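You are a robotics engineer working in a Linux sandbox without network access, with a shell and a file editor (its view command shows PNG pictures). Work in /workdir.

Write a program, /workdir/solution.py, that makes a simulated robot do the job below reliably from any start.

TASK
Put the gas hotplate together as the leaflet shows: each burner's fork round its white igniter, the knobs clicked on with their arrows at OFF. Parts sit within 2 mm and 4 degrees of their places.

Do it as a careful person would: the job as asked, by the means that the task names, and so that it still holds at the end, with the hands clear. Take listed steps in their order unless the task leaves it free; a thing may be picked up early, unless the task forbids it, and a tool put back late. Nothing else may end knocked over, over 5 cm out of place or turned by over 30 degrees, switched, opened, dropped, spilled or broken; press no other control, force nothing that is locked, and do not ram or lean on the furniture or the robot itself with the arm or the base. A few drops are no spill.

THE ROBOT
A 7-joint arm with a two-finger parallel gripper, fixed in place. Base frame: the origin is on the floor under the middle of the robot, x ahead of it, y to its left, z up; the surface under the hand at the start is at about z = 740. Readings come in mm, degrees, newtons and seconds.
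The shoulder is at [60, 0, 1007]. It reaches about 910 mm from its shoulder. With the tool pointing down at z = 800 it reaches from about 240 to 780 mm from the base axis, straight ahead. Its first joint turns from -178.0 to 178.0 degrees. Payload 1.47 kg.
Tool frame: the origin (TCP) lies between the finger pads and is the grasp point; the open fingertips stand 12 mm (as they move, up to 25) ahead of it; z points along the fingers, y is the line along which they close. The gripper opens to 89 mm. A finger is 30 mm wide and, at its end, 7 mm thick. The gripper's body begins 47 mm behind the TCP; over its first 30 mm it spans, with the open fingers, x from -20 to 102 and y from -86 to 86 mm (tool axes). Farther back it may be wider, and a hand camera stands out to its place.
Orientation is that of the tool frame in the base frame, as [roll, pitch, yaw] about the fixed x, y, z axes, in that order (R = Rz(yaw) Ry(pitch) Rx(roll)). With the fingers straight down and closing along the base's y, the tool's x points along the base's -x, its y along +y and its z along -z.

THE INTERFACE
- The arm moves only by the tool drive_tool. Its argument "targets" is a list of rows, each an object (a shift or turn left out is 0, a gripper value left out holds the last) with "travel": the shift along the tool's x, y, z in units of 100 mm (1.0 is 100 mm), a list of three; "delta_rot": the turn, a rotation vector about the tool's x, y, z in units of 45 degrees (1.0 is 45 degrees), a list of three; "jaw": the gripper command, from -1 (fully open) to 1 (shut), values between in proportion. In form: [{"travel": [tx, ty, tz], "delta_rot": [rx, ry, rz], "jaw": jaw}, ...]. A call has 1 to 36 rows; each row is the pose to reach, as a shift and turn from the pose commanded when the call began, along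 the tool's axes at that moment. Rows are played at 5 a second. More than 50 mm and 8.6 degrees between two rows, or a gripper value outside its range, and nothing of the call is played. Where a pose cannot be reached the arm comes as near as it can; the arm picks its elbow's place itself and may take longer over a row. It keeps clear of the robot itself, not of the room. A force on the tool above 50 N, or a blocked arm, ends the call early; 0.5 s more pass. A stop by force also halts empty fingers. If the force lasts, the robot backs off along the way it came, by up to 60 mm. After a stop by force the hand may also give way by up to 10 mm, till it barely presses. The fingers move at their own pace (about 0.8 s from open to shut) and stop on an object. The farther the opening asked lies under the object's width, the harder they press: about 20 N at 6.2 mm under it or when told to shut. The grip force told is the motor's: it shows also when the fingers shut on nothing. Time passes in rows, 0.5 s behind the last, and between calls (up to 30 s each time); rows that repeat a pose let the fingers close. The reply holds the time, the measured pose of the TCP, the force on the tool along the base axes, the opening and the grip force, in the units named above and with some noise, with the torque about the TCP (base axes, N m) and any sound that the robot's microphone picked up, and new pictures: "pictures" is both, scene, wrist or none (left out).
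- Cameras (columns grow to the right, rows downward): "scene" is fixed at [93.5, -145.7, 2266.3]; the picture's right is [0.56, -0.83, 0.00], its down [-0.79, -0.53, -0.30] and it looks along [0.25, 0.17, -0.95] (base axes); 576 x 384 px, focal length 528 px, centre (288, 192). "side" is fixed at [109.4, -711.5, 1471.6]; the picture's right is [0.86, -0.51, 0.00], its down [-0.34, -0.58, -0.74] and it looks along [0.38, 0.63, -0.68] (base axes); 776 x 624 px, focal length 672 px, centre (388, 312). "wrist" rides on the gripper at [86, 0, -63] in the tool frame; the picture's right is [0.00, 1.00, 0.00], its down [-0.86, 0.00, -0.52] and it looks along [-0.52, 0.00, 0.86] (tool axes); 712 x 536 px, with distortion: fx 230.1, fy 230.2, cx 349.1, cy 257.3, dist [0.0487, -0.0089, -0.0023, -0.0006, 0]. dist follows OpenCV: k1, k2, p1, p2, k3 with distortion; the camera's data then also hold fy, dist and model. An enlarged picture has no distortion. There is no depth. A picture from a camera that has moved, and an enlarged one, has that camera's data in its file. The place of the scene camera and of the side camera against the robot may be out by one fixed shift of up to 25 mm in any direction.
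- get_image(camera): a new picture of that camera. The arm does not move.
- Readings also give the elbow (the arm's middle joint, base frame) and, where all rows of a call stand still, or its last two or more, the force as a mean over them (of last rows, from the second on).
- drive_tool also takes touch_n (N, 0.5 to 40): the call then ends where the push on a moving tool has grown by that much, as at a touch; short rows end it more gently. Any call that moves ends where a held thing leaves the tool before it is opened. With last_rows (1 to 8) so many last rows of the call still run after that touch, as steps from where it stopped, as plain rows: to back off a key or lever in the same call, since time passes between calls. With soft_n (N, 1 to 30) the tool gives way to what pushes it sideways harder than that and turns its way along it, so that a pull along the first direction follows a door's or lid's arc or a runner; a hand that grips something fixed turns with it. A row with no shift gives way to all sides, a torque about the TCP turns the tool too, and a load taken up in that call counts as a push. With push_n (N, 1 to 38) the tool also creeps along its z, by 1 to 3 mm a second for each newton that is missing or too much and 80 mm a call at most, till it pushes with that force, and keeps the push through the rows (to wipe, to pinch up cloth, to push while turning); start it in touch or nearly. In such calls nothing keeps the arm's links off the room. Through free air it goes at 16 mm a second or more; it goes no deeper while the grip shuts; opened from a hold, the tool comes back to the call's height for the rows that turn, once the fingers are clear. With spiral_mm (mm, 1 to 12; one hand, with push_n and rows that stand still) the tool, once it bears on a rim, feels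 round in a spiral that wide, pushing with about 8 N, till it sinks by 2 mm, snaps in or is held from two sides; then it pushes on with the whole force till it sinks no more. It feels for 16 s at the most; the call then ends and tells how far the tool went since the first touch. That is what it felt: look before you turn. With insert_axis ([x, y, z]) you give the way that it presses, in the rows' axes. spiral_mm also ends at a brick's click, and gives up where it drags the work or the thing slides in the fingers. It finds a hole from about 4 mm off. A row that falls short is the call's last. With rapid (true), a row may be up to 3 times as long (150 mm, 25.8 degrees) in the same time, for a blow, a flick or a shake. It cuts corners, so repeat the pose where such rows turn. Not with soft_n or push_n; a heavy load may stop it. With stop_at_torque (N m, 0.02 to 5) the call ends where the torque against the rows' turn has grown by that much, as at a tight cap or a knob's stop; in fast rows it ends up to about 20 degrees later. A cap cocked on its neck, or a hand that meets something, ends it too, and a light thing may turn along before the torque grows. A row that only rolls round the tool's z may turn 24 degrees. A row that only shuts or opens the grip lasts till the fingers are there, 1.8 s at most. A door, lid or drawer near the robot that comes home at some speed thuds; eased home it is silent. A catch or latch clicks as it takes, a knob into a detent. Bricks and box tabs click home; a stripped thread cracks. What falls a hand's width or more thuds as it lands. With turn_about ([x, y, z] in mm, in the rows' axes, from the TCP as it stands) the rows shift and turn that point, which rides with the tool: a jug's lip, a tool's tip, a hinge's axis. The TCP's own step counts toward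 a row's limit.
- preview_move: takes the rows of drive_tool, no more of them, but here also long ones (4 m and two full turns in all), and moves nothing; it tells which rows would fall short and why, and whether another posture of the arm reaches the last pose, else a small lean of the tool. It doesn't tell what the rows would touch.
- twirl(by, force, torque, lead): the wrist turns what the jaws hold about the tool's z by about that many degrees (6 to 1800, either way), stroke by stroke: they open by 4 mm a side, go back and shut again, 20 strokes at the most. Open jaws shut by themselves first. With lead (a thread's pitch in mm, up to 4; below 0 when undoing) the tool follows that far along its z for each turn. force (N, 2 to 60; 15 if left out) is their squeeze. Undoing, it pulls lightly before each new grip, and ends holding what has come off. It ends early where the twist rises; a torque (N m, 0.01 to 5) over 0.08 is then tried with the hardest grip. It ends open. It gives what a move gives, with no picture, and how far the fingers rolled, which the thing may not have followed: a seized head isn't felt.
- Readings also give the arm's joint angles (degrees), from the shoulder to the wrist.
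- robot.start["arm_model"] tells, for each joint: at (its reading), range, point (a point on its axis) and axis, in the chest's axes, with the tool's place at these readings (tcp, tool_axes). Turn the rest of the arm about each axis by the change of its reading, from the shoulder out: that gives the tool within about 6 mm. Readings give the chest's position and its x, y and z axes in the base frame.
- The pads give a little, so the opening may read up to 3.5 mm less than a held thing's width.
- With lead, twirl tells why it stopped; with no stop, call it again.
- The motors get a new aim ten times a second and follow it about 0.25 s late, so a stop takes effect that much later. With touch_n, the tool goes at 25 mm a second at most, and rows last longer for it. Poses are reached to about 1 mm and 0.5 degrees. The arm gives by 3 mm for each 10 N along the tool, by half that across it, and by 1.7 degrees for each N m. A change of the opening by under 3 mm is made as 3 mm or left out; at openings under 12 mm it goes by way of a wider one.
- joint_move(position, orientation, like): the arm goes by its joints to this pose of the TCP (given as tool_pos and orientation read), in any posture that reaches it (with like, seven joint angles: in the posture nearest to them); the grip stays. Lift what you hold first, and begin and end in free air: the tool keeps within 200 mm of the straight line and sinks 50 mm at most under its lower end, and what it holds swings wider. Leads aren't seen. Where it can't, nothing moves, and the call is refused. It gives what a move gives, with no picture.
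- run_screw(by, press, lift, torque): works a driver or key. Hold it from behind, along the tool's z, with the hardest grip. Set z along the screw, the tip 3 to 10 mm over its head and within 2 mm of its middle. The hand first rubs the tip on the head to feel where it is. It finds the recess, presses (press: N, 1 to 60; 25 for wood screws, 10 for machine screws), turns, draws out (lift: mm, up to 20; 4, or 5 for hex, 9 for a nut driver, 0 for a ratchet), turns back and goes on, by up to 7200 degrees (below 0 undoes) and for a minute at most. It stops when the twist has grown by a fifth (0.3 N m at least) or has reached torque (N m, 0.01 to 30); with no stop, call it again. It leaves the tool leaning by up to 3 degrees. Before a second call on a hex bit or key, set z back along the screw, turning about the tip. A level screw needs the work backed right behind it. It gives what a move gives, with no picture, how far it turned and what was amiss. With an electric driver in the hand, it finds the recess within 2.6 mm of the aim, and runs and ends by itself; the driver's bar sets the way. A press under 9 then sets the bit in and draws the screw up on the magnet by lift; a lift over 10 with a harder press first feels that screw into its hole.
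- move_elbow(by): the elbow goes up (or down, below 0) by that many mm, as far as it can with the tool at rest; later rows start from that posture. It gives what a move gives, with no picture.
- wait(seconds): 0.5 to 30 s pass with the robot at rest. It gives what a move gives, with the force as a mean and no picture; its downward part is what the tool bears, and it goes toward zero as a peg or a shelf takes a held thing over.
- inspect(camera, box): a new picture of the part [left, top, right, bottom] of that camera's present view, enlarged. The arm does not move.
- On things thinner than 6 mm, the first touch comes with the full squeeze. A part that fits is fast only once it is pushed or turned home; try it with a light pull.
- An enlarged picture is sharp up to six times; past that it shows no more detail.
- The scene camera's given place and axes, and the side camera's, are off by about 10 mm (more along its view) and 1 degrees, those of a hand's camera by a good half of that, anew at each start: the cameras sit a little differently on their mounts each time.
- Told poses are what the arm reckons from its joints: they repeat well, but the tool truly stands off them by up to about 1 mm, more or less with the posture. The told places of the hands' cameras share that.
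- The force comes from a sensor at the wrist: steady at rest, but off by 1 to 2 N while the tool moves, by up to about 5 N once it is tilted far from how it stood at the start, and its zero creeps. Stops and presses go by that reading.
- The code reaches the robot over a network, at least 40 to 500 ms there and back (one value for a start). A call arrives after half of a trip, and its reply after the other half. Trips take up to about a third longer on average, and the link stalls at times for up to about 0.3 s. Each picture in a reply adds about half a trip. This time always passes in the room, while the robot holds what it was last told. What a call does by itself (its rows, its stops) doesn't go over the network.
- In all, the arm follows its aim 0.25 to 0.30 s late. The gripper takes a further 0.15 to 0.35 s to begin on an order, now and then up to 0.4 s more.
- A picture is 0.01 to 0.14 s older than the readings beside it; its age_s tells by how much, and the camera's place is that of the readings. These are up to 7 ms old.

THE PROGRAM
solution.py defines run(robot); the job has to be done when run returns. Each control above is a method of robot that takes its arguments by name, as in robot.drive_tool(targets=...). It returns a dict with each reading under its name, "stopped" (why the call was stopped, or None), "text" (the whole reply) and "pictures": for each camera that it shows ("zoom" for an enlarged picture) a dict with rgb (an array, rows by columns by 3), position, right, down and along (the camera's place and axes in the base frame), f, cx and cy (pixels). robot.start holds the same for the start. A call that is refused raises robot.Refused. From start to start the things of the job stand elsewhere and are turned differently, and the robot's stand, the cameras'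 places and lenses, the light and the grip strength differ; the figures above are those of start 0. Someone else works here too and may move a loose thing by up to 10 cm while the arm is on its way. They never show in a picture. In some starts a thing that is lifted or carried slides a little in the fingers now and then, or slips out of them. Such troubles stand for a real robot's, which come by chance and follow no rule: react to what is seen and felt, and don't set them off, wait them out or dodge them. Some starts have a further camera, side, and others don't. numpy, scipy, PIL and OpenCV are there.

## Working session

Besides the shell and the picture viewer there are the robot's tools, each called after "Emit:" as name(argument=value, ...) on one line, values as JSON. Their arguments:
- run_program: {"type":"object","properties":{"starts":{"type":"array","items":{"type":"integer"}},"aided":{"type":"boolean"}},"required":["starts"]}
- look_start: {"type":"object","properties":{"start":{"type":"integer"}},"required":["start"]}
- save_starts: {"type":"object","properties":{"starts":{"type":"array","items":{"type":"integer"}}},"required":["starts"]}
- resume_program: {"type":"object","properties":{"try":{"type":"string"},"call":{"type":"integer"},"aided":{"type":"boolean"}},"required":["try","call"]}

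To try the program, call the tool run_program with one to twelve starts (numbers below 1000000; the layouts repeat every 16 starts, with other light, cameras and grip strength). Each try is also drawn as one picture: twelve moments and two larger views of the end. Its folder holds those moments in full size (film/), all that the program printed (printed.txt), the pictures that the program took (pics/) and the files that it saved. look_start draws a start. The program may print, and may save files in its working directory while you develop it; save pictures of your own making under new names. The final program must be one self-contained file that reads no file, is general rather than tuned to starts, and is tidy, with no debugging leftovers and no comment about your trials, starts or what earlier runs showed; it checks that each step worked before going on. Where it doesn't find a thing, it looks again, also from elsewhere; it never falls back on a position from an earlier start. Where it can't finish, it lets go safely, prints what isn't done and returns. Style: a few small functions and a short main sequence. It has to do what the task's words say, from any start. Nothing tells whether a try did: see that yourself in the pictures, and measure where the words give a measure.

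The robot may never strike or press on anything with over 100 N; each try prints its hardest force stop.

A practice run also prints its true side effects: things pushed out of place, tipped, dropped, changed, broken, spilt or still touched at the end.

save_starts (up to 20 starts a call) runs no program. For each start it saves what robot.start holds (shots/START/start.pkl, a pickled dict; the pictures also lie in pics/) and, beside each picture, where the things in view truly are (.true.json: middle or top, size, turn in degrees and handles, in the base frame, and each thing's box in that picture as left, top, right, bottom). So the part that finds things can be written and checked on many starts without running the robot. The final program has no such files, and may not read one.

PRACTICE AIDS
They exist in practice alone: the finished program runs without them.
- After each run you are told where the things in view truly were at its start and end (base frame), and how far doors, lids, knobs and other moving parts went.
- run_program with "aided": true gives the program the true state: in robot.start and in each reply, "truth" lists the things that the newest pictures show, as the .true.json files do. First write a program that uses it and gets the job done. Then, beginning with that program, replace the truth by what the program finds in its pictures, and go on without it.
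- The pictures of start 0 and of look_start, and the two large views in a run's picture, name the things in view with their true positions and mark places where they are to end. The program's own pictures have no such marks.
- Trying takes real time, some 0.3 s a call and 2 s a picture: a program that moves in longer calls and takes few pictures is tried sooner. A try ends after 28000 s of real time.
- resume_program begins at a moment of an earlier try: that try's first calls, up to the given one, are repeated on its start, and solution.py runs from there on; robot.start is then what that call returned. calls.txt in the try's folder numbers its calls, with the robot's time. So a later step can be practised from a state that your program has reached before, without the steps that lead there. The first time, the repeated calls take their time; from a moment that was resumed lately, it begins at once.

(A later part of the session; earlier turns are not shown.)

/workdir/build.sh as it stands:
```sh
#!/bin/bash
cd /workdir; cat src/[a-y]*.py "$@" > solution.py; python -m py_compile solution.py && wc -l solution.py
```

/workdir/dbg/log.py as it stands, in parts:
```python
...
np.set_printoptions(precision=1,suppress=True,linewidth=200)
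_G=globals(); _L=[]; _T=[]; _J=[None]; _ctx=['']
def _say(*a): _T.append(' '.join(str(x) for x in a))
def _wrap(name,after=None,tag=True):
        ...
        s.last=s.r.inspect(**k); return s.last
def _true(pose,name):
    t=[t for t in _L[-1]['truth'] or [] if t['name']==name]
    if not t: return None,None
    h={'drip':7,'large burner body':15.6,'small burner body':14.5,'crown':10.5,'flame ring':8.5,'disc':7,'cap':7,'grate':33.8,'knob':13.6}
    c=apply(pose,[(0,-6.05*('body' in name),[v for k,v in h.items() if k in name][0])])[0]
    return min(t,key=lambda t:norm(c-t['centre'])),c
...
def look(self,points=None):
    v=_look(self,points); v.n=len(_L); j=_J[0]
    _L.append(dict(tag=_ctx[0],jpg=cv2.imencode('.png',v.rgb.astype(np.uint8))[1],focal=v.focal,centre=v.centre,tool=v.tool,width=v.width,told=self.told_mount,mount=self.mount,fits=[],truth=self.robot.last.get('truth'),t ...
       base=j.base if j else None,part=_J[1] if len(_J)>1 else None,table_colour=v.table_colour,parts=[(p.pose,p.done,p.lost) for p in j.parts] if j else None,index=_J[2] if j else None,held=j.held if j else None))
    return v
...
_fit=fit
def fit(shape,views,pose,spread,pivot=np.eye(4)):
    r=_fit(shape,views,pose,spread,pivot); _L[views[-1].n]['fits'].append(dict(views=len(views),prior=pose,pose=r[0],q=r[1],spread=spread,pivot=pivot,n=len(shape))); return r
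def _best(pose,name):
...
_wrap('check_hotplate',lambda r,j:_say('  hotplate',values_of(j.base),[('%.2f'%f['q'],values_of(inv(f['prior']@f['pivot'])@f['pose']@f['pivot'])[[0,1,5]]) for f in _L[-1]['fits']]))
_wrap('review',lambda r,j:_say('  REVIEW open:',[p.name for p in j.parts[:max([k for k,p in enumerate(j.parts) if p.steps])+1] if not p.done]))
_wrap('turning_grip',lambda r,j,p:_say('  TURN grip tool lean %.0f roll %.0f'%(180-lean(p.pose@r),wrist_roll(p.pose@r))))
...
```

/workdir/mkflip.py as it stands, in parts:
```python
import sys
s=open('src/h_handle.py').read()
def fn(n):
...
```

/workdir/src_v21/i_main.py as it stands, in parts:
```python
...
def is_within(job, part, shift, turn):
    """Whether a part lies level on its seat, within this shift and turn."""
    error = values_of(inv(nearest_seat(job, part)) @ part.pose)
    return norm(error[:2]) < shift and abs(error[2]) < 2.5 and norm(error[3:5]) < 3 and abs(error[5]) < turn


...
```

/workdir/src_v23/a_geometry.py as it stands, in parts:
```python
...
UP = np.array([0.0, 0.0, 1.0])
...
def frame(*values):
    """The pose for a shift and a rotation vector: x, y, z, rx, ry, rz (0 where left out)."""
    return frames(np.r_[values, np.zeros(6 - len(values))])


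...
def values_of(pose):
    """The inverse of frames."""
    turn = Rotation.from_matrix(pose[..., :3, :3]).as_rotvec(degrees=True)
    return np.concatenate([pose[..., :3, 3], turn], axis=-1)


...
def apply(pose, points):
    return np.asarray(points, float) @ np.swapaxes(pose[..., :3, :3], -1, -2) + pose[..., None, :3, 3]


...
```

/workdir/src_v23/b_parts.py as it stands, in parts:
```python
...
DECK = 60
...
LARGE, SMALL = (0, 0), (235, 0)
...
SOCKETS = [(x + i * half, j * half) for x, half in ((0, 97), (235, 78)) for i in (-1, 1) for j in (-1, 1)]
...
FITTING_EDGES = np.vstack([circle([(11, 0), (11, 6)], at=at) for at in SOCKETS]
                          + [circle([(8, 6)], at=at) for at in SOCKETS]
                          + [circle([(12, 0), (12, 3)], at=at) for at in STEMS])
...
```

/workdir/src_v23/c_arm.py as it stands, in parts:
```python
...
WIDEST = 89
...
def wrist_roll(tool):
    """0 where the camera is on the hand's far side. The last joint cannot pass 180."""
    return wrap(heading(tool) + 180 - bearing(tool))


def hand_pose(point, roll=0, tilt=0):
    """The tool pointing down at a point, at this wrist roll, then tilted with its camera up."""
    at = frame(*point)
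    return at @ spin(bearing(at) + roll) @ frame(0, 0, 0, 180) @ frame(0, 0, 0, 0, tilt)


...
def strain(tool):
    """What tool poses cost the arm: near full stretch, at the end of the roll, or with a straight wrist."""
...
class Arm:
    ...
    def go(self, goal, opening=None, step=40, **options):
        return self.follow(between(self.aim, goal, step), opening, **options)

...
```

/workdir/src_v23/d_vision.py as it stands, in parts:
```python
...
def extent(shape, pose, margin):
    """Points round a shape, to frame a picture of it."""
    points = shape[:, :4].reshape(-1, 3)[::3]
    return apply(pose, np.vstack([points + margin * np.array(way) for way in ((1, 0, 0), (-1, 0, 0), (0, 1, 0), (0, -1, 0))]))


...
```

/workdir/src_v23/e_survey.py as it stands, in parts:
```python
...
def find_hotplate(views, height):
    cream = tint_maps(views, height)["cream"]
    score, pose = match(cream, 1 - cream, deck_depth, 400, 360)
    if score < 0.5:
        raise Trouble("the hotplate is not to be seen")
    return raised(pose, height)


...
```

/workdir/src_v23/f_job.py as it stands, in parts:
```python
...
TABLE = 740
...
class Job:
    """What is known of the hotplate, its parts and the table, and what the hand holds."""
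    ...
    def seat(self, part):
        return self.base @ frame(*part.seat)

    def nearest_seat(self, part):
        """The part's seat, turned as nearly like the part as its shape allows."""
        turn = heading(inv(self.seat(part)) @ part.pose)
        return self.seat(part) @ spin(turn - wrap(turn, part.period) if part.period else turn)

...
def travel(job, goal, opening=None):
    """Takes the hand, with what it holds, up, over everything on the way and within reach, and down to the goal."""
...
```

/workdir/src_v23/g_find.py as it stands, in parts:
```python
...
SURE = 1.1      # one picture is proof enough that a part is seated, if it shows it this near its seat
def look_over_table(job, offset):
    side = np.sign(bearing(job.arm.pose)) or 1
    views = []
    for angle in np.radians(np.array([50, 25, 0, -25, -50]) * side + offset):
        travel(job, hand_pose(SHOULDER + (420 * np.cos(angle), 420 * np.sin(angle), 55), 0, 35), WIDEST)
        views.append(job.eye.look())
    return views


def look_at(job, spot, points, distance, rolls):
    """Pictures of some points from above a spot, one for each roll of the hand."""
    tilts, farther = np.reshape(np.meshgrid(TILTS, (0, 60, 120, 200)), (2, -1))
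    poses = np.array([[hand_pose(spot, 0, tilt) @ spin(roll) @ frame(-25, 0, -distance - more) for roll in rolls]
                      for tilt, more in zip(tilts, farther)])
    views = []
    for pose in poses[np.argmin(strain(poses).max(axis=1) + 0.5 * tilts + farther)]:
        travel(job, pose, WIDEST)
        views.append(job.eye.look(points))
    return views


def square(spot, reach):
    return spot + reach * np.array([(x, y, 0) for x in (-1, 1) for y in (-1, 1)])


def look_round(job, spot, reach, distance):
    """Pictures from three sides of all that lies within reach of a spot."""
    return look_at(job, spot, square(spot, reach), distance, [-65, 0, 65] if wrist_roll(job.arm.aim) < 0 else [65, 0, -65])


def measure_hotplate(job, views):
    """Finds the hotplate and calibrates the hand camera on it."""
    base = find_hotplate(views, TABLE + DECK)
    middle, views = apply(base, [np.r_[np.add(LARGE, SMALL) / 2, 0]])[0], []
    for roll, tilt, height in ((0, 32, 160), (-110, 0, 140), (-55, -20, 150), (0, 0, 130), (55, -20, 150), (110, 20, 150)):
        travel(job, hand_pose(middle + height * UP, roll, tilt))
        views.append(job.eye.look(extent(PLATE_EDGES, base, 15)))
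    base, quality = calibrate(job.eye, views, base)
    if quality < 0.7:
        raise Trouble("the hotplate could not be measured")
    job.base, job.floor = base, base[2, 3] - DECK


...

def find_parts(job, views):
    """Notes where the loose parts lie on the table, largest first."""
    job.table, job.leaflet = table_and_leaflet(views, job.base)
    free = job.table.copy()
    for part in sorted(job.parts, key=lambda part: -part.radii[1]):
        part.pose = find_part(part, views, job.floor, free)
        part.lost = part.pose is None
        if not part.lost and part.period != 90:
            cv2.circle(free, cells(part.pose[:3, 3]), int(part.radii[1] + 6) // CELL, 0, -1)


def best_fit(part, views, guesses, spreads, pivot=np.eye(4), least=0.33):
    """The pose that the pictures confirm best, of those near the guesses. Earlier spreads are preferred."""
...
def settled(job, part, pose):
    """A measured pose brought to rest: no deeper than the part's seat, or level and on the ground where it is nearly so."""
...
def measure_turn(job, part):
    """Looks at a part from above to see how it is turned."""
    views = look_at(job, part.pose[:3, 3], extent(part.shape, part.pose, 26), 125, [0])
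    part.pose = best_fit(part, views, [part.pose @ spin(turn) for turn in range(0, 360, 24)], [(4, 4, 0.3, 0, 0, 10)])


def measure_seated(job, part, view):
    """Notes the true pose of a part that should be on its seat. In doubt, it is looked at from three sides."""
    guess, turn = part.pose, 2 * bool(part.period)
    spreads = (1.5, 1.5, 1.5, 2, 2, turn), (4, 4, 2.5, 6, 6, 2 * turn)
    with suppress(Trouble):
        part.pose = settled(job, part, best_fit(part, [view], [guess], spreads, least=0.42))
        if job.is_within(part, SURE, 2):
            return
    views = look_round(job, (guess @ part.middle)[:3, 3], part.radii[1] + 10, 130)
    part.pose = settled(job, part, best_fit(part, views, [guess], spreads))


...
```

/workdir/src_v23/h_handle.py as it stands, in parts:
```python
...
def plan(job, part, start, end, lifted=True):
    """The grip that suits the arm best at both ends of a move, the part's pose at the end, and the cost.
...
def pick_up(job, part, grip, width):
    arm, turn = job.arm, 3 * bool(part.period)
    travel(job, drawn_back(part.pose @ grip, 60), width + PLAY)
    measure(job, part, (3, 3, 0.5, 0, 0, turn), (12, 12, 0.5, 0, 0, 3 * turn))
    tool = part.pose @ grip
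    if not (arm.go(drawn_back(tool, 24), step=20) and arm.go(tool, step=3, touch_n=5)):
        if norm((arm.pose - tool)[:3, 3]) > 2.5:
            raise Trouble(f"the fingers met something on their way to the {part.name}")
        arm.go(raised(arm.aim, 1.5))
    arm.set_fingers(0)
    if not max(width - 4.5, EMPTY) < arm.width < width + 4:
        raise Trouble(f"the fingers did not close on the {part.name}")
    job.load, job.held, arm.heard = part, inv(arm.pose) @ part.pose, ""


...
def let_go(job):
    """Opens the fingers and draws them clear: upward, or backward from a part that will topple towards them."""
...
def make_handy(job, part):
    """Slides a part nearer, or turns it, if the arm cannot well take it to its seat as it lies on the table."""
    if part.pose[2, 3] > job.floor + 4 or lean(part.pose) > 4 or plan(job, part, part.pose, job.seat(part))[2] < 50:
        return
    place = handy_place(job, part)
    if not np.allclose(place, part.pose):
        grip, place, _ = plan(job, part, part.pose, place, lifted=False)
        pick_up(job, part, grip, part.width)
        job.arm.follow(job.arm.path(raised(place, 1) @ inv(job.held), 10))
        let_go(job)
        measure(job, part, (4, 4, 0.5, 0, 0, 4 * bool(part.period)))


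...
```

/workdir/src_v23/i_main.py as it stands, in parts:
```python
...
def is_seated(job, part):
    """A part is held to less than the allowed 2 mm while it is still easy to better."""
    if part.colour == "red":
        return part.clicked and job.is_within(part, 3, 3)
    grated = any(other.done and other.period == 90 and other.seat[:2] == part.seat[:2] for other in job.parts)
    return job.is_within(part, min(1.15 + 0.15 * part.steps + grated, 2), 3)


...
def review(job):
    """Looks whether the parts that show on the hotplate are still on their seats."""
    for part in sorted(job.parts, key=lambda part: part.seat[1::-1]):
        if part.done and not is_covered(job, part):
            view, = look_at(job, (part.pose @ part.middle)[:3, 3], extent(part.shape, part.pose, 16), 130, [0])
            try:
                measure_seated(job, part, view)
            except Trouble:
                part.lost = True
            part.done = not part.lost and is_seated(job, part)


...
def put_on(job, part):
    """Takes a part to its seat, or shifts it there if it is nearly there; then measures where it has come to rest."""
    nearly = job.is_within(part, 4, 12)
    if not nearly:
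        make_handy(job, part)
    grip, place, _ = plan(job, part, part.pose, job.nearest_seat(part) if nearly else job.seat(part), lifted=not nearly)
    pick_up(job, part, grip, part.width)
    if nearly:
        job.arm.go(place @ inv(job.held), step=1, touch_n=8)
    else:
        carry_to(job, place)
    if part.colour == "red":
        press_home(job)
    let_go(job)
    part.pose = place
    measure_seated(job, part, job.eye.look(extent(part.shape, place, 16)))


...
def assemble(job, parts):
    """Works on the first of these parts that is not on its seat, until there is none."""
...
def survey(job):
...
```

```bash
cd /workdir; python - <<'E'
def sub(p,a,b):
    s=open(p).read(); assert s.count(a)==1,(p,a); open(p,'w').write(s.replace(a,b))
g='src/g_find.py'
sub(g,'''    """Pictures of some points from above a spot, one for each roll of the hand."""
''','''    """Pictures of some points from above a spot, one for each roll of the hand, which waits there for the next."""
''')
sub(g,'''    views = []
    for pose in poses[np.argmin(strain(poses).max(axis=1) + 0.5 * tilts + farther)]:
        travel(job, pose, WIDEST)
        views.append(job.eye.look(points))
    return views
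''','''    for pose in poses[np.argmin(strain(poses).max(axis=1) + 0.5 * tilts + farther)]:
        travel(job, pose, WIDEST)
        yield job.eye.look(points)
''')
sub(g,'''    base = find_hotplate(views, TABLE + DECK)
    middle, views = apply(base, [np.r_[np.add(LARGE, SMALL) / 2, 0]])[0], []
    for roll, tilt, height in ((0, 32, 160), (-110, 0, 140), (-55, -20, 150), (0, 0, 130), (55, -20, 150), (110, 20, 150)):
        travel(job, hand_pose(middle + height * UP, roll, tilt))
''','''    base, views = find_hotplate(views, TABLE + DECK), []
    for at, height, roll, tilt in ((LARGE, 140, -110, 0), (LARGE, 160, 0, 32), (LARGE, 150, 55, -20),
                                   (SMALL, 150, 110, 20), (SMALL, 130, 0, 0), (SMALL, 150, -55, -20)):
        travel(job, hand_pose(apply(base, [(*at, height)])[0], roll, tilt))
''')
sub(g,'''def find_parts(job, views):''','''def anchored(job, view, part):
    """A picture just taken, with its place set right against the hotplate by the sockets nearest to a part's seat."""
    sockets = sorted(SOCKETS, key=lambda at: norm(np.subtract(at, part.seat[:2])))[:4]
    views = [job.eye.look(square(socket, 30)) for socket in apply(job.base, np.insert(sockets, 2, 0, axis=1))]
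    base, quality = fit(FITTING_EDGES, views, job.base, (2, 2, 1, 0, 0, 0.5), frame(*np.mean(sockets, axis=0)))
    if quality > 0.35:
        view.tool = job.base @ inv(base) @ view.tool
    return view


def find_parts(job, views):''')
sub(g,'''    views = look_at(job, part.pose[:3, 3], extent(part.shape, part.pose, 26), 125, [0])
    part.pose = best_fit(part, views, [part''','''    view, = look_at(job, part.pose[:3, 3], extent(part.shape, part.pose, 26), 125, [0])
    part.pose = best_fit(part, [view], [part''')
sub(g,'''def measure_seated(job, part, view):''','''def measure_seated(job, part):''')
sub(g,'''    guess, turn = part.pose, 2 * bool(part.period)
    spreads = (1.5, 1.5, 1.5, 2, 2, turn), (4, 4, 2.5, 6, 6, 2 * turn)
    with suppress(Trouble):
        part.pose = settled(job, part, best_fit(part, [view], [guess], spreads, least=0.42))
        if job.is_within(part, SURE, 2):
            return
    views = look_round(job, (guess @ part.middle)[:3, 3], part.radii[1] + 10, 130)
''','''    guess, spot, turn = part.pose, (part.pose @ part.middle)[:3, 3], 2 * bool(part.period)
    spreads = (1.5, 1.5, 1.5, 2, 2, turn), (4, 4, 2.5, 6, 6, 2 * turn)
    views = [anchored(job, view, part) for view in look_at(job, spot, extent(part.shape, guess, 16), 130, [0])]
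    with suppress(Trouble):
        part.pose = settled(job, part, best_fit(part, views, [guess], spreads, least=0.42))
        if job.is_within(part, SURE, 2):
            return
    views += [anchored(job, view, part) for view in look_at(job, spot, extent(part.shape, guess, 16), 130, [-65, 65])]
''')
sub(g,'''    return look_at(job, spot, square(spot, reach), distance, [-65, 0, 65] if wrist_roll(job.arm.aim) < 0 else [65, 0, -65])''',
'''    rolls = [-65, 0, 65] if wrist_roll(job.arm.aim) < 0 else [65, 0, -65]
    return list(look_at(job, spot, square(spot, reach), distance, rolls))''')
m='src/i_main.py'
sub(m,'''            view, = look_at(job, (part.pose @ part.middle)[:3, 3], extent(part.shape, part.pose, 16), 130, [0])
''','')
sub(m,'measure_seated(job, part, view)','measure_seated(job, part)')
sub(m,'measure_seated(job, part, job.eye.look(extent(part.shape, place, 16)))','measure_seated(job, part)')
sub(m,'''    pick_up(job, part, grip, part.width)
    if nearly:
        job.arm.go(place @ inv(job.held), step=1, touch_n=8)
''','''    shift = place @ inv(part.pose)
    pick_up(job, part, grip, part.width)
    if nearly:
        job.arm.go(shift @ part.pose @ inv(job.held), step=1, touch_n=8)
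''')
sub(m,'1.15 + 0.15 * part.steps + grated, 2)','1.15 + 0.15 * part.steps + 0.4 * grated, 2)')
h='src/h_handle.py'
sub(h,'''    job.load, job.held, arm.heard = part, inv(arm.pose) @ part.pose, ""
''','''    centring = frame(0, -(inv(arm.pose) @ tool)[1, 3])
    job.load, job.held, arm.heard = part, centring @ inv(arm.pose) @ part.pose, ""
''')
l='dbg/log.py'
sub(l,"_wrap('review',","""_wrap('anchored',lambda r,j,v,p:_say('  anchor q%.2f'%_L[-1]['fits'][-1]['q'],values_of(inv(_L[-1]['fits'][-1]['prior']@_L[-1]['fits'][-1]['pivot'])@_L[-1]['fits'][-1]['pose']@_L[-1]['fits'][-1]['pivot'])[[0,1,2,5]]))
_wrap('review',""")
E
grep -n "_best\b\|def _best" dbg/log.py; sed -n '/^def _best/,/^_play/p' dbg/log.py
```

```text
46:def _best(pose,name):
62:_wrap('best_fit',lambda r,p,*a,**k:_say('  fit',_ctx[0],p.name if _ctx[0]=='review' else '',_best(r,p.name),r[:3,3]),False)
def _best(pose,name):
    f=min(_L[-1]['fits'],key=lambda f:norm(f['pose']-pose)); _L[-1]['chosen']=f
    return '#%d q%.2f s%g d%s'%(len(_L)-1,f['q'],max(f['spread'][:5]),values_of(inv(f['prior']@f['pivot'])@f['pose']@f['pivot']))+' '+_truth(pose,name)
_play=Arm.play
```

```bash
cd /workdir; python - <<'E'
def sub(p,a,b):
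    s=open(p).read(); assert s.count(a)==1,(p,a); open(p,'w').write(s.replace(a,b))
l='dbg/log.py'
sub(l,"r=_fit(shape,views,pose,spread,pivot); _L","r=_fit(shape,views,pose,spread,pivot); _N[0]=views[-1].n; _L")
sub(l,"_G=globals();","_N=[0]; _G=globals();")
sub(l,"""    f=min(_L[-1]['fits'],key=lambda f:norm(f['pose']-pose)); _L[-1]['chosen']=f
    return '#%d q%.2f s%g d%s'%(len(_L)-1,""","""    f=min(_L[_N[0]]['fits'],key=lambda f:norm(f['pose']-pose)); _L[_N[0]]['chosen']=f
    return '#%d q%.2f s%g d%s'%(_N[0],""")
sub(l,"def _true(pose,name):\n    t=[t for t in _L[-1]['truth'] or [] if","def _true(pose,name):\n    t=[t for t in _L[_N[0]]['truth'] or [] if")
E
cat > dbg/nudge.py <<'E'


def _run(robot):
    job = Job(robot)
    survey(job)
    assemble(job, job.parts[:10])
    assemble(job, job.parts)
    print('assembled')
    for k, d in ((7, (1.5, 1.5)), (8, (-1.6, 1.2)), (9, (0, -2.3))):
        part = job.parts[k]
        _say('== SPOIL', part.name); _J[:] = [job, part.name, k]
        try:
            grip, place, cost = plan(job, part, part.pose, job.nearest_seat(part), lifted=False)
            print(part.name, 'cost', round(cost))
            pick_up(job, part, grip, part.width)
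            job.arm.go(frame(*d) @ job.arm.aim, step=1, touch_n=8)
            let_go(job)
        except Trouble as t:
            print('spoil', t)
    review(job)
    print('open', [p.name for p in job.parts if not p.done])
    assemble(job, job.parts)
    print('again')
E
./build.sh dbg/log.py dbg/nudge.py
```

```text
1650 solution.py
```

Emit:
run_program(starts=[238,213,216,226,239,240], aided=true)

```text
start 238: the program ran to its end; ended at 1694 s after 970 calls; force stops 0; side effects: none; picture: runs/032_start238/film.png
truly, at the start (base frame, mm): hotplate base middle [433.0, 69.0, 789.0], turned -89.0 degrees; large drip ring middle [400.0, 447.0, 747.0], turned -99.0 degrees; large burner body middle [743.0, 239.0, 756.0], turned 92.0 degrees; large flame ring middle [675.0, 115.0, 748.0], turned -97.0 degrees; black ring cap middle [731.0, -9.0, 747.0], turned -88.0 degrees; inner flame crown middle [417.0, 669.0, 750.0], turned 144.0 degrees; inner burner disc middle [381.0, 599.0, 747.0], turned 136.0 degrees; large grate middle [666.0, 525.0, 774.0], turned -167.0 degrees; small drip ring middle [483.0, -473.0, 747.0], turned -179.0 degrees; small burner body middle [709.0, -233.0, 755.0], turned 100.0 degrees; small flame ring middle [718.0, -134.0, 748.0], turned -48.0 degrees; small burner disc middle [642.0, -463.0, 747.0], turned 89.0 degrees; small grate middle [560.0, -300.0, 774.0], turned -92.0 degrees; red gas knob middle [289.0, -485.0, 754.0], turned 12.0 degrees; red gas knob middle [370.0, -297.0, 754.0], turned 77.0 degrees; red gas knob middle [438.0, -323.0, 754.0], turned -112.0 degrees
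truly, at the end (base frame, mm): hotplate base middle [433.0, 69.0, 789.0], turned -89.0 degrees; large drip ring middle [459.0, 181.0, 807.0], turned -128.0 degrees; large burner body middle [453.0, 180.0, 822.0], turned -88.0 degrees; large flame ring middle [459.0, 181.0, 834.0], turned -87.0 degrees; black ring cap middle [459.0, 180.0, 843.0], turned -56.0 degrees; inner flame crown middle [458.0, 181.0, 836.0], turned 160.0 degrees; inner burner disc middle [459.0, 180.0, 847.0], turned 99.0 degrees; large grate middle [459.0, 181.0, 834.0], turned -179.0 degrees; small drip ring middle [462.0, -56.0, 807.0], turned -145.0 degrees; small burner body middle [457.0, -55.0, 821.0], turned -90.0 degrees; small flame ring middle [462.0, -55.0, 834.0], turned -47.0 degrees; small burner disc middle [462.0, -56.0, 843.0], turned 141.0 degrees; small grate middle [464.0, -54.0, 834.0], turned -89.0 degrees; red gas knob middle [312.0, -58.0, 817.0], turned -89.0 degrees; red gas knob middle [307.0, 227.0, 817.0], turned -88.0 degrees; red gas knob middle [308.0, 127.0, 817.0], turned -89.0 degrees
Trying again: the arm did not get to its goal: stopped in row 18: the held thing left the tool; the commanded pose is now the measured one
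Trying again: the fingers met something on their way to the large flame ring
assembled
inner burner disc cost 69
spoil the fingers met something on their way to the inner burner disc
black ring cap cost 46
spoil the fingers met something on their way to the black ring cap
small burner disc cost 13
open []
again

start 213: the program ran to its end; ended at 876 s after 679 calls; force stops 0; side effects: none; picture: runs/032_start213/film.png
truly, at the start (base frame, mm): hotplate base middle [418.0, 79.0, 789.0], turned -92.0 degrees; large drip ring middle [365.0, 453.0, 747.0], turned 178.0 degrees; large burner body middle [699.0, 203.0, 756.0], turned -169.0 degrees; large flame ring middle [696.0, 52.0, 748.0], turned -100.0 degrees; black ring cap middle [718.0, -73.0, 747.0], turned -179.0 degrees; inner flame crown middle [451.0, 594.0, 750.0], turned 125.0 degrees; inner burner disc middle [328.0, 622.0, 747.0], turned -24.0 degrees; large grate middle [630.0, 487.0, 774.0], turned 118.0 degrees; small drip ring middle [382.0, -284.0, 747.0], turned -22.0 degrees; small burner body middle [847.0, -240.0, 755.0], turned 153.0 degrees; small flame ring middle [771.0, -371.0, 748.0], turned 70.0 degrees; small burner disc middle [638.0, -205.0, 747.0], turned 98.0 degrees; small grate middle [602.0, -396.0, 774.0], turned 57.0 degrees; red gas knob middle [309.0, -459.0, 754.0], turned 91.0 degrees; red gas knob middle [421.0, -513.0, 754.0], turned -165.0 degrees; red gas knob middle [372.0, -428.0, 754.0], turned 56.0 degrees
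truly, at the end (base frame, mm): hotplate base middle [418.0, 79.0, 789.0], turned -92.0 degrees; large drip ring middle [449.0, 188.0, 807.0], turned 147.0 degrees; large burner body middle [443.0, 189.0, 822.0], turned -92.0 degrees; large flame ring middle [449.0, 189.0, 834.0], turned -81.0 degrees; black ring cap middle [449.0, 190.0, 843.0], turned -152.0 degrees; inner flame crown middle [448.0, 188.0, 836.0], turned 92.0 degrees; inner burner disc middle [449.0, 188.0, 847.0], turned -67.0 degrees; large grate middle [450.0, 188.0, 834.0], turned 88.0 degrees; small drip ring middle [443.0, -46.0, 807.0], turned 6.0 degrees; small burner body middle [437.0, -47.0, 821.0], turned -92.0 degrees; small flame ring middle [443.0, -47.0, 834.0], turned 128.0 degrees; small burner disc middle [442.0, -47.0, 843.0], turned 107.0 degrees; small grate middle [443.0, -47.0, 834.0], turned 89.0 degrees; red gas knob middle [291.0, -42.0, 817.0], turned -92.0 degrees; red gas knob middle [296.0, 142.0, 817.0], turned -92.0 degrees; red gas knob middle [299.0, 242.0, 817.0], turned -92.0 degrees
assembled
inner burner disc cost 75
spoil the fingers met something on their way to the inner burner disc
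black ring cap cost 50
small burner disc cost 12
open ['small burner disc']
again

start 216: the program ran to its end; ended at 896 s after 642 calls; force stops 0; side effects: none; picture: runs/032_start216/film.png
truly, at the start (base frame, mm): hotplate base middle [421.0, 23.0, 789.0], turned -92.0 degrees; large drip ring middle [400.0, 424.0, 747.0], turned 22.0 degrees; large burner body middle [735.0, 213.0, 756.0], turned -81.0 degrees; large flame ring middle [678.0, 77.0, 748.0], turned -96.0 degrees; black ring cap middle [748.0, -57.0, 747.0], turned -95.0 degrees; inner flame crown middle [375.0, 588.0, 750.0], turned 161.0 degrees; inner burner disc middle [298.0, 590.0, 747.0], turned 171.0 degrees; large grate middle [657.0, 398.0, 774.0], turned 96.0 degrees; small drip ring middle [375.0, -317.0, 747.0], turned -1.0 degrees; small burner body middle [677.0, -210.0, 755.0], turned -113.0 degrees; small flame ring middle [829.0, -216.0, 748.0], turned 140.0 degrees; small burner disc middle [725.0, -314.0, 747.0], turned -113.0 degrees; small grate middle [582.0, -483.0, 774.0], turned -90.0 degrees; red gas knob middle [349.0, -471.0, 754.0], turned 179.0 degrees; red gas knob middle [460.0, -527.0, 754.0], turned -159.0 degrees; red gas knob middle [499.0, -352.0, 754.0], turned 18.0 degrees
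truly, at the end (base frame, mm): hotplate base middle [421.0, 23.0, 789.0], turned -92.0 degrees; large drip ring middle [453.0, 132.0, 807.0], turned -9.0 degrees; large burner body middle [446.0, 132.0, 822.0], turned -92.0 degrees; large flame ring middle [452.0, 133.0, 834.0], turned -78.0 degrees; black ring cap middle [452.0, 133.0, 843.0], turned -86.0 degrees; inner flame crown middle [453.0, 132.0, 836.0], turned 119.0 degrees; inner burner disc middle [452.0, 132.0, 847.0], turned 118.0 degrees; large grate middle [453.0, 133.0, 834.0], turned 88.0 degrees; small drip ring middle [445.0, -102.0, 807.0], turned 26.0 degrees; small burner body middle [440.0, -103.0, 821.0], turned -92.0 degrees; small flame ring middle [446.0, -104.0, 834.0], turned 108.0 degrees; small burner disc middle [446.0, -103.0, 843.0], turned -84.0 degrees; small grate middle [446.0, -103.0, 834.0], turned -92.0 degrees; red gas knob middle [300.0, 86.0, 817.0], turned -92.0 degrees; red gas knob middle [303.0, 186.0, 817.0], turned -91.0 degrees; red gas knob middle [294.0, -98.0, 817.0], turned -92.0 degrees
assembled
inner burner disc cost 69
spoil the fingers met something on their way to the inner burner disc
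black ring cap cost 52
small burner disc cost 14
open ['small burner disc']
again

start 226: the program ran to its end; ended at 1557 s after 513 calls; force stops 0; side effects: gh big pan on the floor; picture: runs/032_start226/film.png
truly, at the start (base frame, mm): hotplate base middle [419.0, 110.0, 789.0], turned -89.0 degrees; large drip ring middle [457.0, 499.0, 747.0], turned -109.0 degrees; large burner body middle [706.0, 320.0, 756.0], turned -87.0 degrees; large flame ring middle [676.0, 198.0, 748.0], turned -98.0 degrees; black ring cap middle [686.0, -33.0, 747.0], turned -158.0 degrees; inner flame crown middle [408.0, 671.0, 750.0], turned -67.0 degrees; inner burner disc middle [301.0, 614.0, 747.0], turned -25.0 degrees; large grate middle [737.0, 534.0, 774.0], turned -121.0 degrees; small drip ring middle [348.0, -218.0, 747.0], turned -81.0 degrees; small burner body middle [723.0, -167.0, 755.0], turned -175.0 degrees; small flame ring middle [727.0, -333.0, 748.0], turned 114.0 degrees; small burner disc middle [515.0, -421.0, 747.0], turned 78.0 degrees; small grate middle [570.0, -232.0, 774.0], turned -87.0 degrees; red gas knob middle [311.0, -341.0, 754.0], turned -103.0 degrees; red gas knob middle [418.0, -437.0, 754.0], turned 29.0 degrees; red gas knob middle [429.0, -347.0, 754.0], turned 104.0 degrees
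truly, at the end (base frame, mm): hotplate base middle [419.0, 110.0, 789.0], turned -89.0 degrees; large drip ring middle [303.0, 371.0, 7.0], turned 124.0 degrees; large burner body middle [706.0, 320.0, 756.0], turned -87.0 degrees; large flame ring middle [676.0, 198.0, 748.0], turned -98.0 degrees; black ring cap middle [686.0, -33.0, 747.0], turned -158.0 degrees; inner flame crown middle [408.0, 671.0, 750.0], turned -67.0 degrees; inner burner disc middle [301.0, 614.0, 747.0], turned -25.0 degrees; large grate middle [737.0, 534.0, 774.0], turned -121.0 degrees; small drip ring middle [348.0, -218.0, 747.0], turned -81.0 degrees; small burner body middle [723.0, -167.0, 755.0], turned -175.0 degrees; small flame ring middle [727.0, -333.0, 748.0], turned 114.0 degrees; small burner disc middle [515.0, -421.0, 747.0], turned 78.0 degrees; small grate middle [570.0, -232.0, 774.0], turned -87.0 degrees; red gas knob middle [311.0, -341.0, 754.0], turned -103.0 degrees; red gas knob middle [418.0, -437.0, 754.0], turned 29.0 degrees; red gas knob middle [429.0, -347.0, 754.0], turned 104.0 degrees
Trying again: the large drip ring is not where it should be
Trying again: the large drip ring is not to be seen
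Trying again: the arm did not get to its goal: out of reach
Trying again: the arm did not get to its goal: out of reach
Trying again: the large drip ring is not to be seen
Traceback (most recent call last):
  File "solution.py", line 1625, in run
    try: _run(_Spy(robot))
         ~~~~^^^^^^^^^^^^^
  File "solution.py", line 1633, in _run
    assemble(job, job.parts[:10])
    ~~~~~~~~^^^^^^^^^^^^^^^^^^^^^
  File "solution.py", line 1511, in assemble
    raise Trouble(f"the {part.name} could not be put on")
<run_path>.Trouble: the large drip ring could not be put on

start 239: the program ran to its end; ended at 1236 s after 876 calls; force stops 0; side effects: none; picture: runs/032_start239/film.png
truly, at the start (base frame, mm): hotplate base middle [433.0, 81.0, 789.0], turned -90.0 degrees; large drip ring middle [357.0, 452.0, 747.0], turned -83.0 degrees; large burner body middle [710.0, 271.0, 756.0], turned -79.0 degrees; large flame ring middle [672.0, 119.0, 748.0], turned -92.0 degrees; black ring cap middle [748.0, -15.0, 747.0], turned 158.0 degrees; inner flame crown middle [303.0, 616.0, 750.0], turned -149.0 degrees; inner burner disc middle [443.0, 611.0, 747.0], turned -108.0 degrees; large grate middle [599.0, 454.0, 774.0], turned -90.0 degrees; small drip ring middle [350.0, -244.0, 747.0], turned -11.0 degrees; small burner body middle [709.0, -193.0, 755.0], turned -7.0 degrees; small flame ring middle [753.0, -386.0, 748.0], turned -107.0 degrees; small burner disc middle [813.0, -264.0, 747.0], turned -155.0 degrees; small grate middle [542.0, -278.0, 774.0], turned -97.0 degrees; red gas knob middle [335.0, -385.0, 754.0], turned 2.0 degrees; red gas knob middle [418.0, -452.0, 754.0], turned 24.0 degrees; red gas knob middle [478.0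, -426.0, 754.0], turned 156.0 degrees
truly, at the end (base frame, mm): hotplate base middle [433.0, 81.0, 789.0], turned -90.0 degrees; large drip ring middle [460.0, 192.0, 807.0], turned -123.0 degrees; large burner body middle [454.0, 192.0, 822.0], turned -91.0 degrees; large flame ring middle [460.0, 191.0, 834.0], turned -81.0 degrees; black ring cap middle [461.0, 191.0, 843.0], turned -161.0 degrees; inner flame crown middle [460.0, 191.0, 836.0], turned 172.0 degrees; inner burner disc middle [460.0, 190.0, 847.0], turned -139.0 degrees; large grate middle [461.0, 192.0, 834.0], turned -90.0 degrees; small drip ring middle [460.0, -43.0, 807.0], turned 17.0 degrees; small burner body middle [455.0, -44.0, 821.0], turned -91.0 degrees; small flame ring middle [460.0, -44.0, 834.0], turned -47.0 degrees; small burner disc middle [460.0, -44.0, 843.0], turned -175.0 degrees; small grate middle [461.0, -44.0, 834.0], turned -90.0 degrees; red gas knob middle [309.0, 141.0, 817.0], turned -90.0 degrees; red gas knob middle [309.0, -44.0, 817.0], turned -90.0 degrees; red gas knob middle [309.0, 241.0, 817.0], turned -90.0 degrees
assembled
inner burner disc cost 69
spoil the fingers met something on their way to the inner burner disc
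black ring cap cost 55
small burner disc cost 14
open ['black ring cap', 'small burner disc']
Trying again: the fingers did not close on the black ring cap
again

start 240: the program ran to its end; ended at 1064 s after 586 calls; force stops 0; side effects: none; picture: runs/032_start240/film.png
truly, at the start (base frame, mm): hotplate base middle [426.0, 122.0, 789.0], turned 88.0 degrees; large drip ring middle [411.0, 509.0, 747.0], turned 97.0 degrees; large burner body middle [750.0, 301.0, 756.0], turned 108.0 degrees; large flame ring middle [680.0, 170.0, 748.0], turned -90.0 degrees; black ring cap middle [742.0, 43.0, 747.0], turned -101.0 degrees; inner flame crown middle [274.0, 681.0, 750.0], turned -152.0 degrees; inner burner disc middle [365.0, 654.0, 747.0], turned 168.0 degrees; large grate middle [637.0, 587.0, 774.0], turned -175.0 degrees; small drip ring middle [372.0, -210.0, 747.0], turned -86.0 degrees; small burner body middle [797.0, -256.0, 755.0], turned 107.0 degrees; small flame ring middle [655.0, -87.0, 748.0], turned 162.0 degrees; small burner disc middle [637.0, -418.0, 747.0], turned 25.0 degrees; small grate middle [599.0, -252.0, 774.0], turned -91.0 degrees; red gas knob middle [332.0, -419.0, 754.0], turned 69.0 degrees; red gas knob middle [371.0, -328.0, 754.0], turned -137.0 degrees; red gas knob middle [463.0, -330.0, 754.0], turned 150.0 degrees
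truly, at the end (base frame, mm): hotplate base middle [426.0, 122.0, 789.0], turned 88.0 degrees; large drip ring middle [395.0, 14.0, 807.0], turned 35.0 degrees; large burner body middle [400.0, 12.0, 822.0], turned 88.0 degrees; large flame ring middle [393.0, 13.0, 834.0], turned -102.0 degrees; black ring cap middle [393.0, 13.0, 843.0], turned -113.0 degrees; inner flame crown middle [395.0, 13.0, 836.0], turned 135.0 degrees; inner burner disc middle [395.0, 13.0, 847.0], turned 106.0 degrees; large grate middle [395.0, 13.0, 834.0], turned 88.0 degrees; small drip ring middle [402.0, 248.0, 807.0], turned -17.0 degrees; small burner body middle [408.0, 248.0, 821.0], turned 88.0 degrees; small flame ring middle [402.0, 247.0, 834.0], turned -150.0 degrees; small burner disc middle [403.0, 247.0, 843.0], turned 102.0 degrees; small grate middle [403.0, 248.0, 834.0], turned -92.0 degrees; red gas knob middle [553.0, 243.0, 817.0], turned 88.0 degrees; red gas knob middle [544.0, -42.0, 817.0], turned 88.0 degrees; red gas knob middle [547.0, 58.0, 817.0], turned 88.0 degrees
assembled
inner burner disc cost 71
spoil the fingers met something on their way to the inner burner disc
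black ring cap cost 54
small burner disc cost 9
open []
again
```

```bash
cd /workdir; sed -n 1,60p runs/032_start226/log.txt | sed -E 's/ +/ /g' | cut -c1-230 | sed -n '12,45p'
```

```text
 . travel 16 None ok [446.3, -12.7, 950.5] e [0.1 0.2 0.5] F [-0.6, -0.2, -0.2] w 88.9 G 0.0 J [ 10 -4 -20 124 14 75 42] t 59.5
base [442.9 220.4 800.5 -0. -0. -88.6] [ 5.5 -2.9 -3.3 0.1 -0. 0.7]
found [[456, 498], [346, -218], [710, 318], [722, -170], [408, 668], [672, 196], [724, -332], [302, 608], [682, -34], [512, -418], [736, 532], [568, -232], [428, -346], [310, -340], [418, -434]]
== large drip ring
 plan tilt 0 roll 1 -> 0 cost 0 {'lifted': True}
 . travel 26 13 ok [380.6, 541.5, 829.3] e [ 0.3 -0.2 -0.2] F [-0.2, -0.1, 0.2] w 13.3 G 0.1 J [ 50 40 13 84 -10 57 5] t 71.6
!! best_fit the large drip ring is not where it should be
 . let_go 3 20.3 ok [380.6, 541.5, 829.4] e [ 0.2 -0.1 -0.1] F [-0.1, 0.0, 0.1] w 20.5 G 0.1 J [ 50 40 13 84 -10 57 5] t 73.9
 . let_go 8 None ok [380.1, 541.6, 889.5] e [-0.3 -0. 0. ] F [-0.2, 0.0, 0.0] w 20.5 G 0.0 J [50 36 14 81 -9 65 4] t 76.2
 . travel 15 None ok [273.9, 361.2, 1066.7] e [ 0.1 -0.3 -0.3] F [-0.1, 0.1, 0.1] w 20.5 G 0.0 J [ 43 -12 15 113 3 79 -3] t 80.0
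 untwist [ 56. -12. 3. 113. 0. 79. -0.] None
 . travel 17 89 ok [402.5, 219.2, 970.8] e [-0.4 -0.3 0.3] F [-0.2, 0.2, 0.2] w 88.9 G 0.0 J [ 36 -12 -3 129 0 63 60] t 86.3
 . travel 17 89 ok [408.4, -15.7, 970.2] e [-0.1 -0.3 -0.5] F [-0.1, 0.2, 0.1] w 88.9 G 0.0 J [ 38 -30 -35 139 -18 67 -44] t 92.3
 hotplate [442.9 220.4 800.5 -0. -0. -88.6] [('0.69', array([0.4, 0.2, 0.1])), ('0.69', array([0.4, 0.2, 0.1]))]
 . travel 24 89 ok [431.8, 503.9, 870.4] e [0.1 0.1 0.4] F [-0.2, 0.0, 0.1] w 88.9 G 0.0 J [60 36 -8 84 6 61 64] t 100.7
 . travel 14 89 ok [440.8, 478.0, 870.1] e [ 0.4 -0.4 0.1] F [-0.2, 0.0, 0.0] w 88.9 G 0.1 J [49 32 3 88 -2 59 1] t 104.6
 . travel 14 89 ok [467.5, 475.6, 869.6] e [ 0.3 -0. -0.4] F [-0.3, 0.1, 0.1] w 88.9 G 0.1 J [ 40 36 13 83 -9 62 -62] t 108.4
 cand #27 [496.4 579.2 741. ] r 0.48 ERR [-0.7 -1.8 1. ] tilt 0/0
 . travel 23 89 ok [431.7, 504.0, 980.5] e [ 0. 0.2 -0. ] F [-0.1, 0.0, 0.0] w 88.9 G 0.0 J [58 32 -6 71 3 77 66] t 122.9
 . travel 14 89 ok [440.5, 478.3, 981.1] e [ 0.1 -0.1 0.6] F [-0.2, 0.2, 0.1] w 88.9 G 0.1 J [50 28 2 77 -1 75 0] t 126.7
 . travel 14 89 ok [466.9, 475.5, 980.9] e [-0.3 -0.1 0.4] F [-0.3, -0.1, 0.1] w 88.9 G 0.0 J [ 41 32 12 71 -6 77 -64] t 130.5
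 . travel 24 89 ok [457.4, 563.5, 872.0] e [-0.2 -0.2 -0.6] F [-0.1, -0.2, 0.2] w 88.9 G 0.0 J [ 63 40 -11 80 9 49 62] t 139.6
 . travel 16 89 ok [467.1, 538.9, 869.9] e [-0. 0.1 0.3] F [-0.2, -0.2, 0.1] w 88.9 G 0.0 J [52 37 2 85 -2 46 1] t 143.8
 . travel 16 89 ok [494.3, 536.5, 872.9] e [0.6 0.1 0.3] F [-0.3, 0.0, 0.3] w 88.9 G 0.1 J [ 40 41 15 79 -12 50 -61] t 148.1
 cand #33 [496.2 580. 755.6] r 0.91 ERR [-0.7 -1.1 1.6] tilt 179/0
 REFOUND #33 [496.3 579.9 754.5] ERR [-0.7 -1.1 0.5] tilt 180/0
 REVIEW open: ['large drip ring']
 TURN grip tool lean 30 roll -85
 . travel 30 38 ok [459.8, 514.2, 831.4] e [ 0.8 -0.8 -0.2] F [-0.8, -0.4, -0.3] w 38.4 G 0.0 J [44 51 -3 67 32 74 63] t 166.9
 fit measure #34 q0.52 s3 d[-0.9 -1.5 -0.2 -0. 0. 0. ] ERR [ 0.8 -2. 0.8] tilt 180/0 [497.8 579. 754.8]
 . pick_up 2 None ok [460.1, 513.9, 795.9] e [-0.4 -0.2 0.1] F [-0.9, -0.5, -0.1] w 38.4 G 0.0 J [44 54 -2 68 33 70 61] t 168.6
 . pick_up 9 {'touch_n': 5} None ok [460.5, 514.0, 771.7] e [-0. -0.1 -0.1] F [-0.7, -0.5, -0.2] w 38.4 G 0.1 J [44 56 -2 67 33 68 60] t 171.1
 . pick_up 3 0 ok [460.6, 513.9, 771.8] e [ 0.1 -0.1 0. ] F [-0.8, -0.7, -0.1] w 27.0 G 27.8 J [44 56 -2 67 33 68 60] t 172.8
 . lift_clear 5 None ok [459.7, 513.7, 816.1] e [-0.8 -0.3 -0.7] F [-0.6, -0.4, -2.0] w 27.0 G 28.0 J [44 52 -2 67 32 72 63] t 174.5
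```

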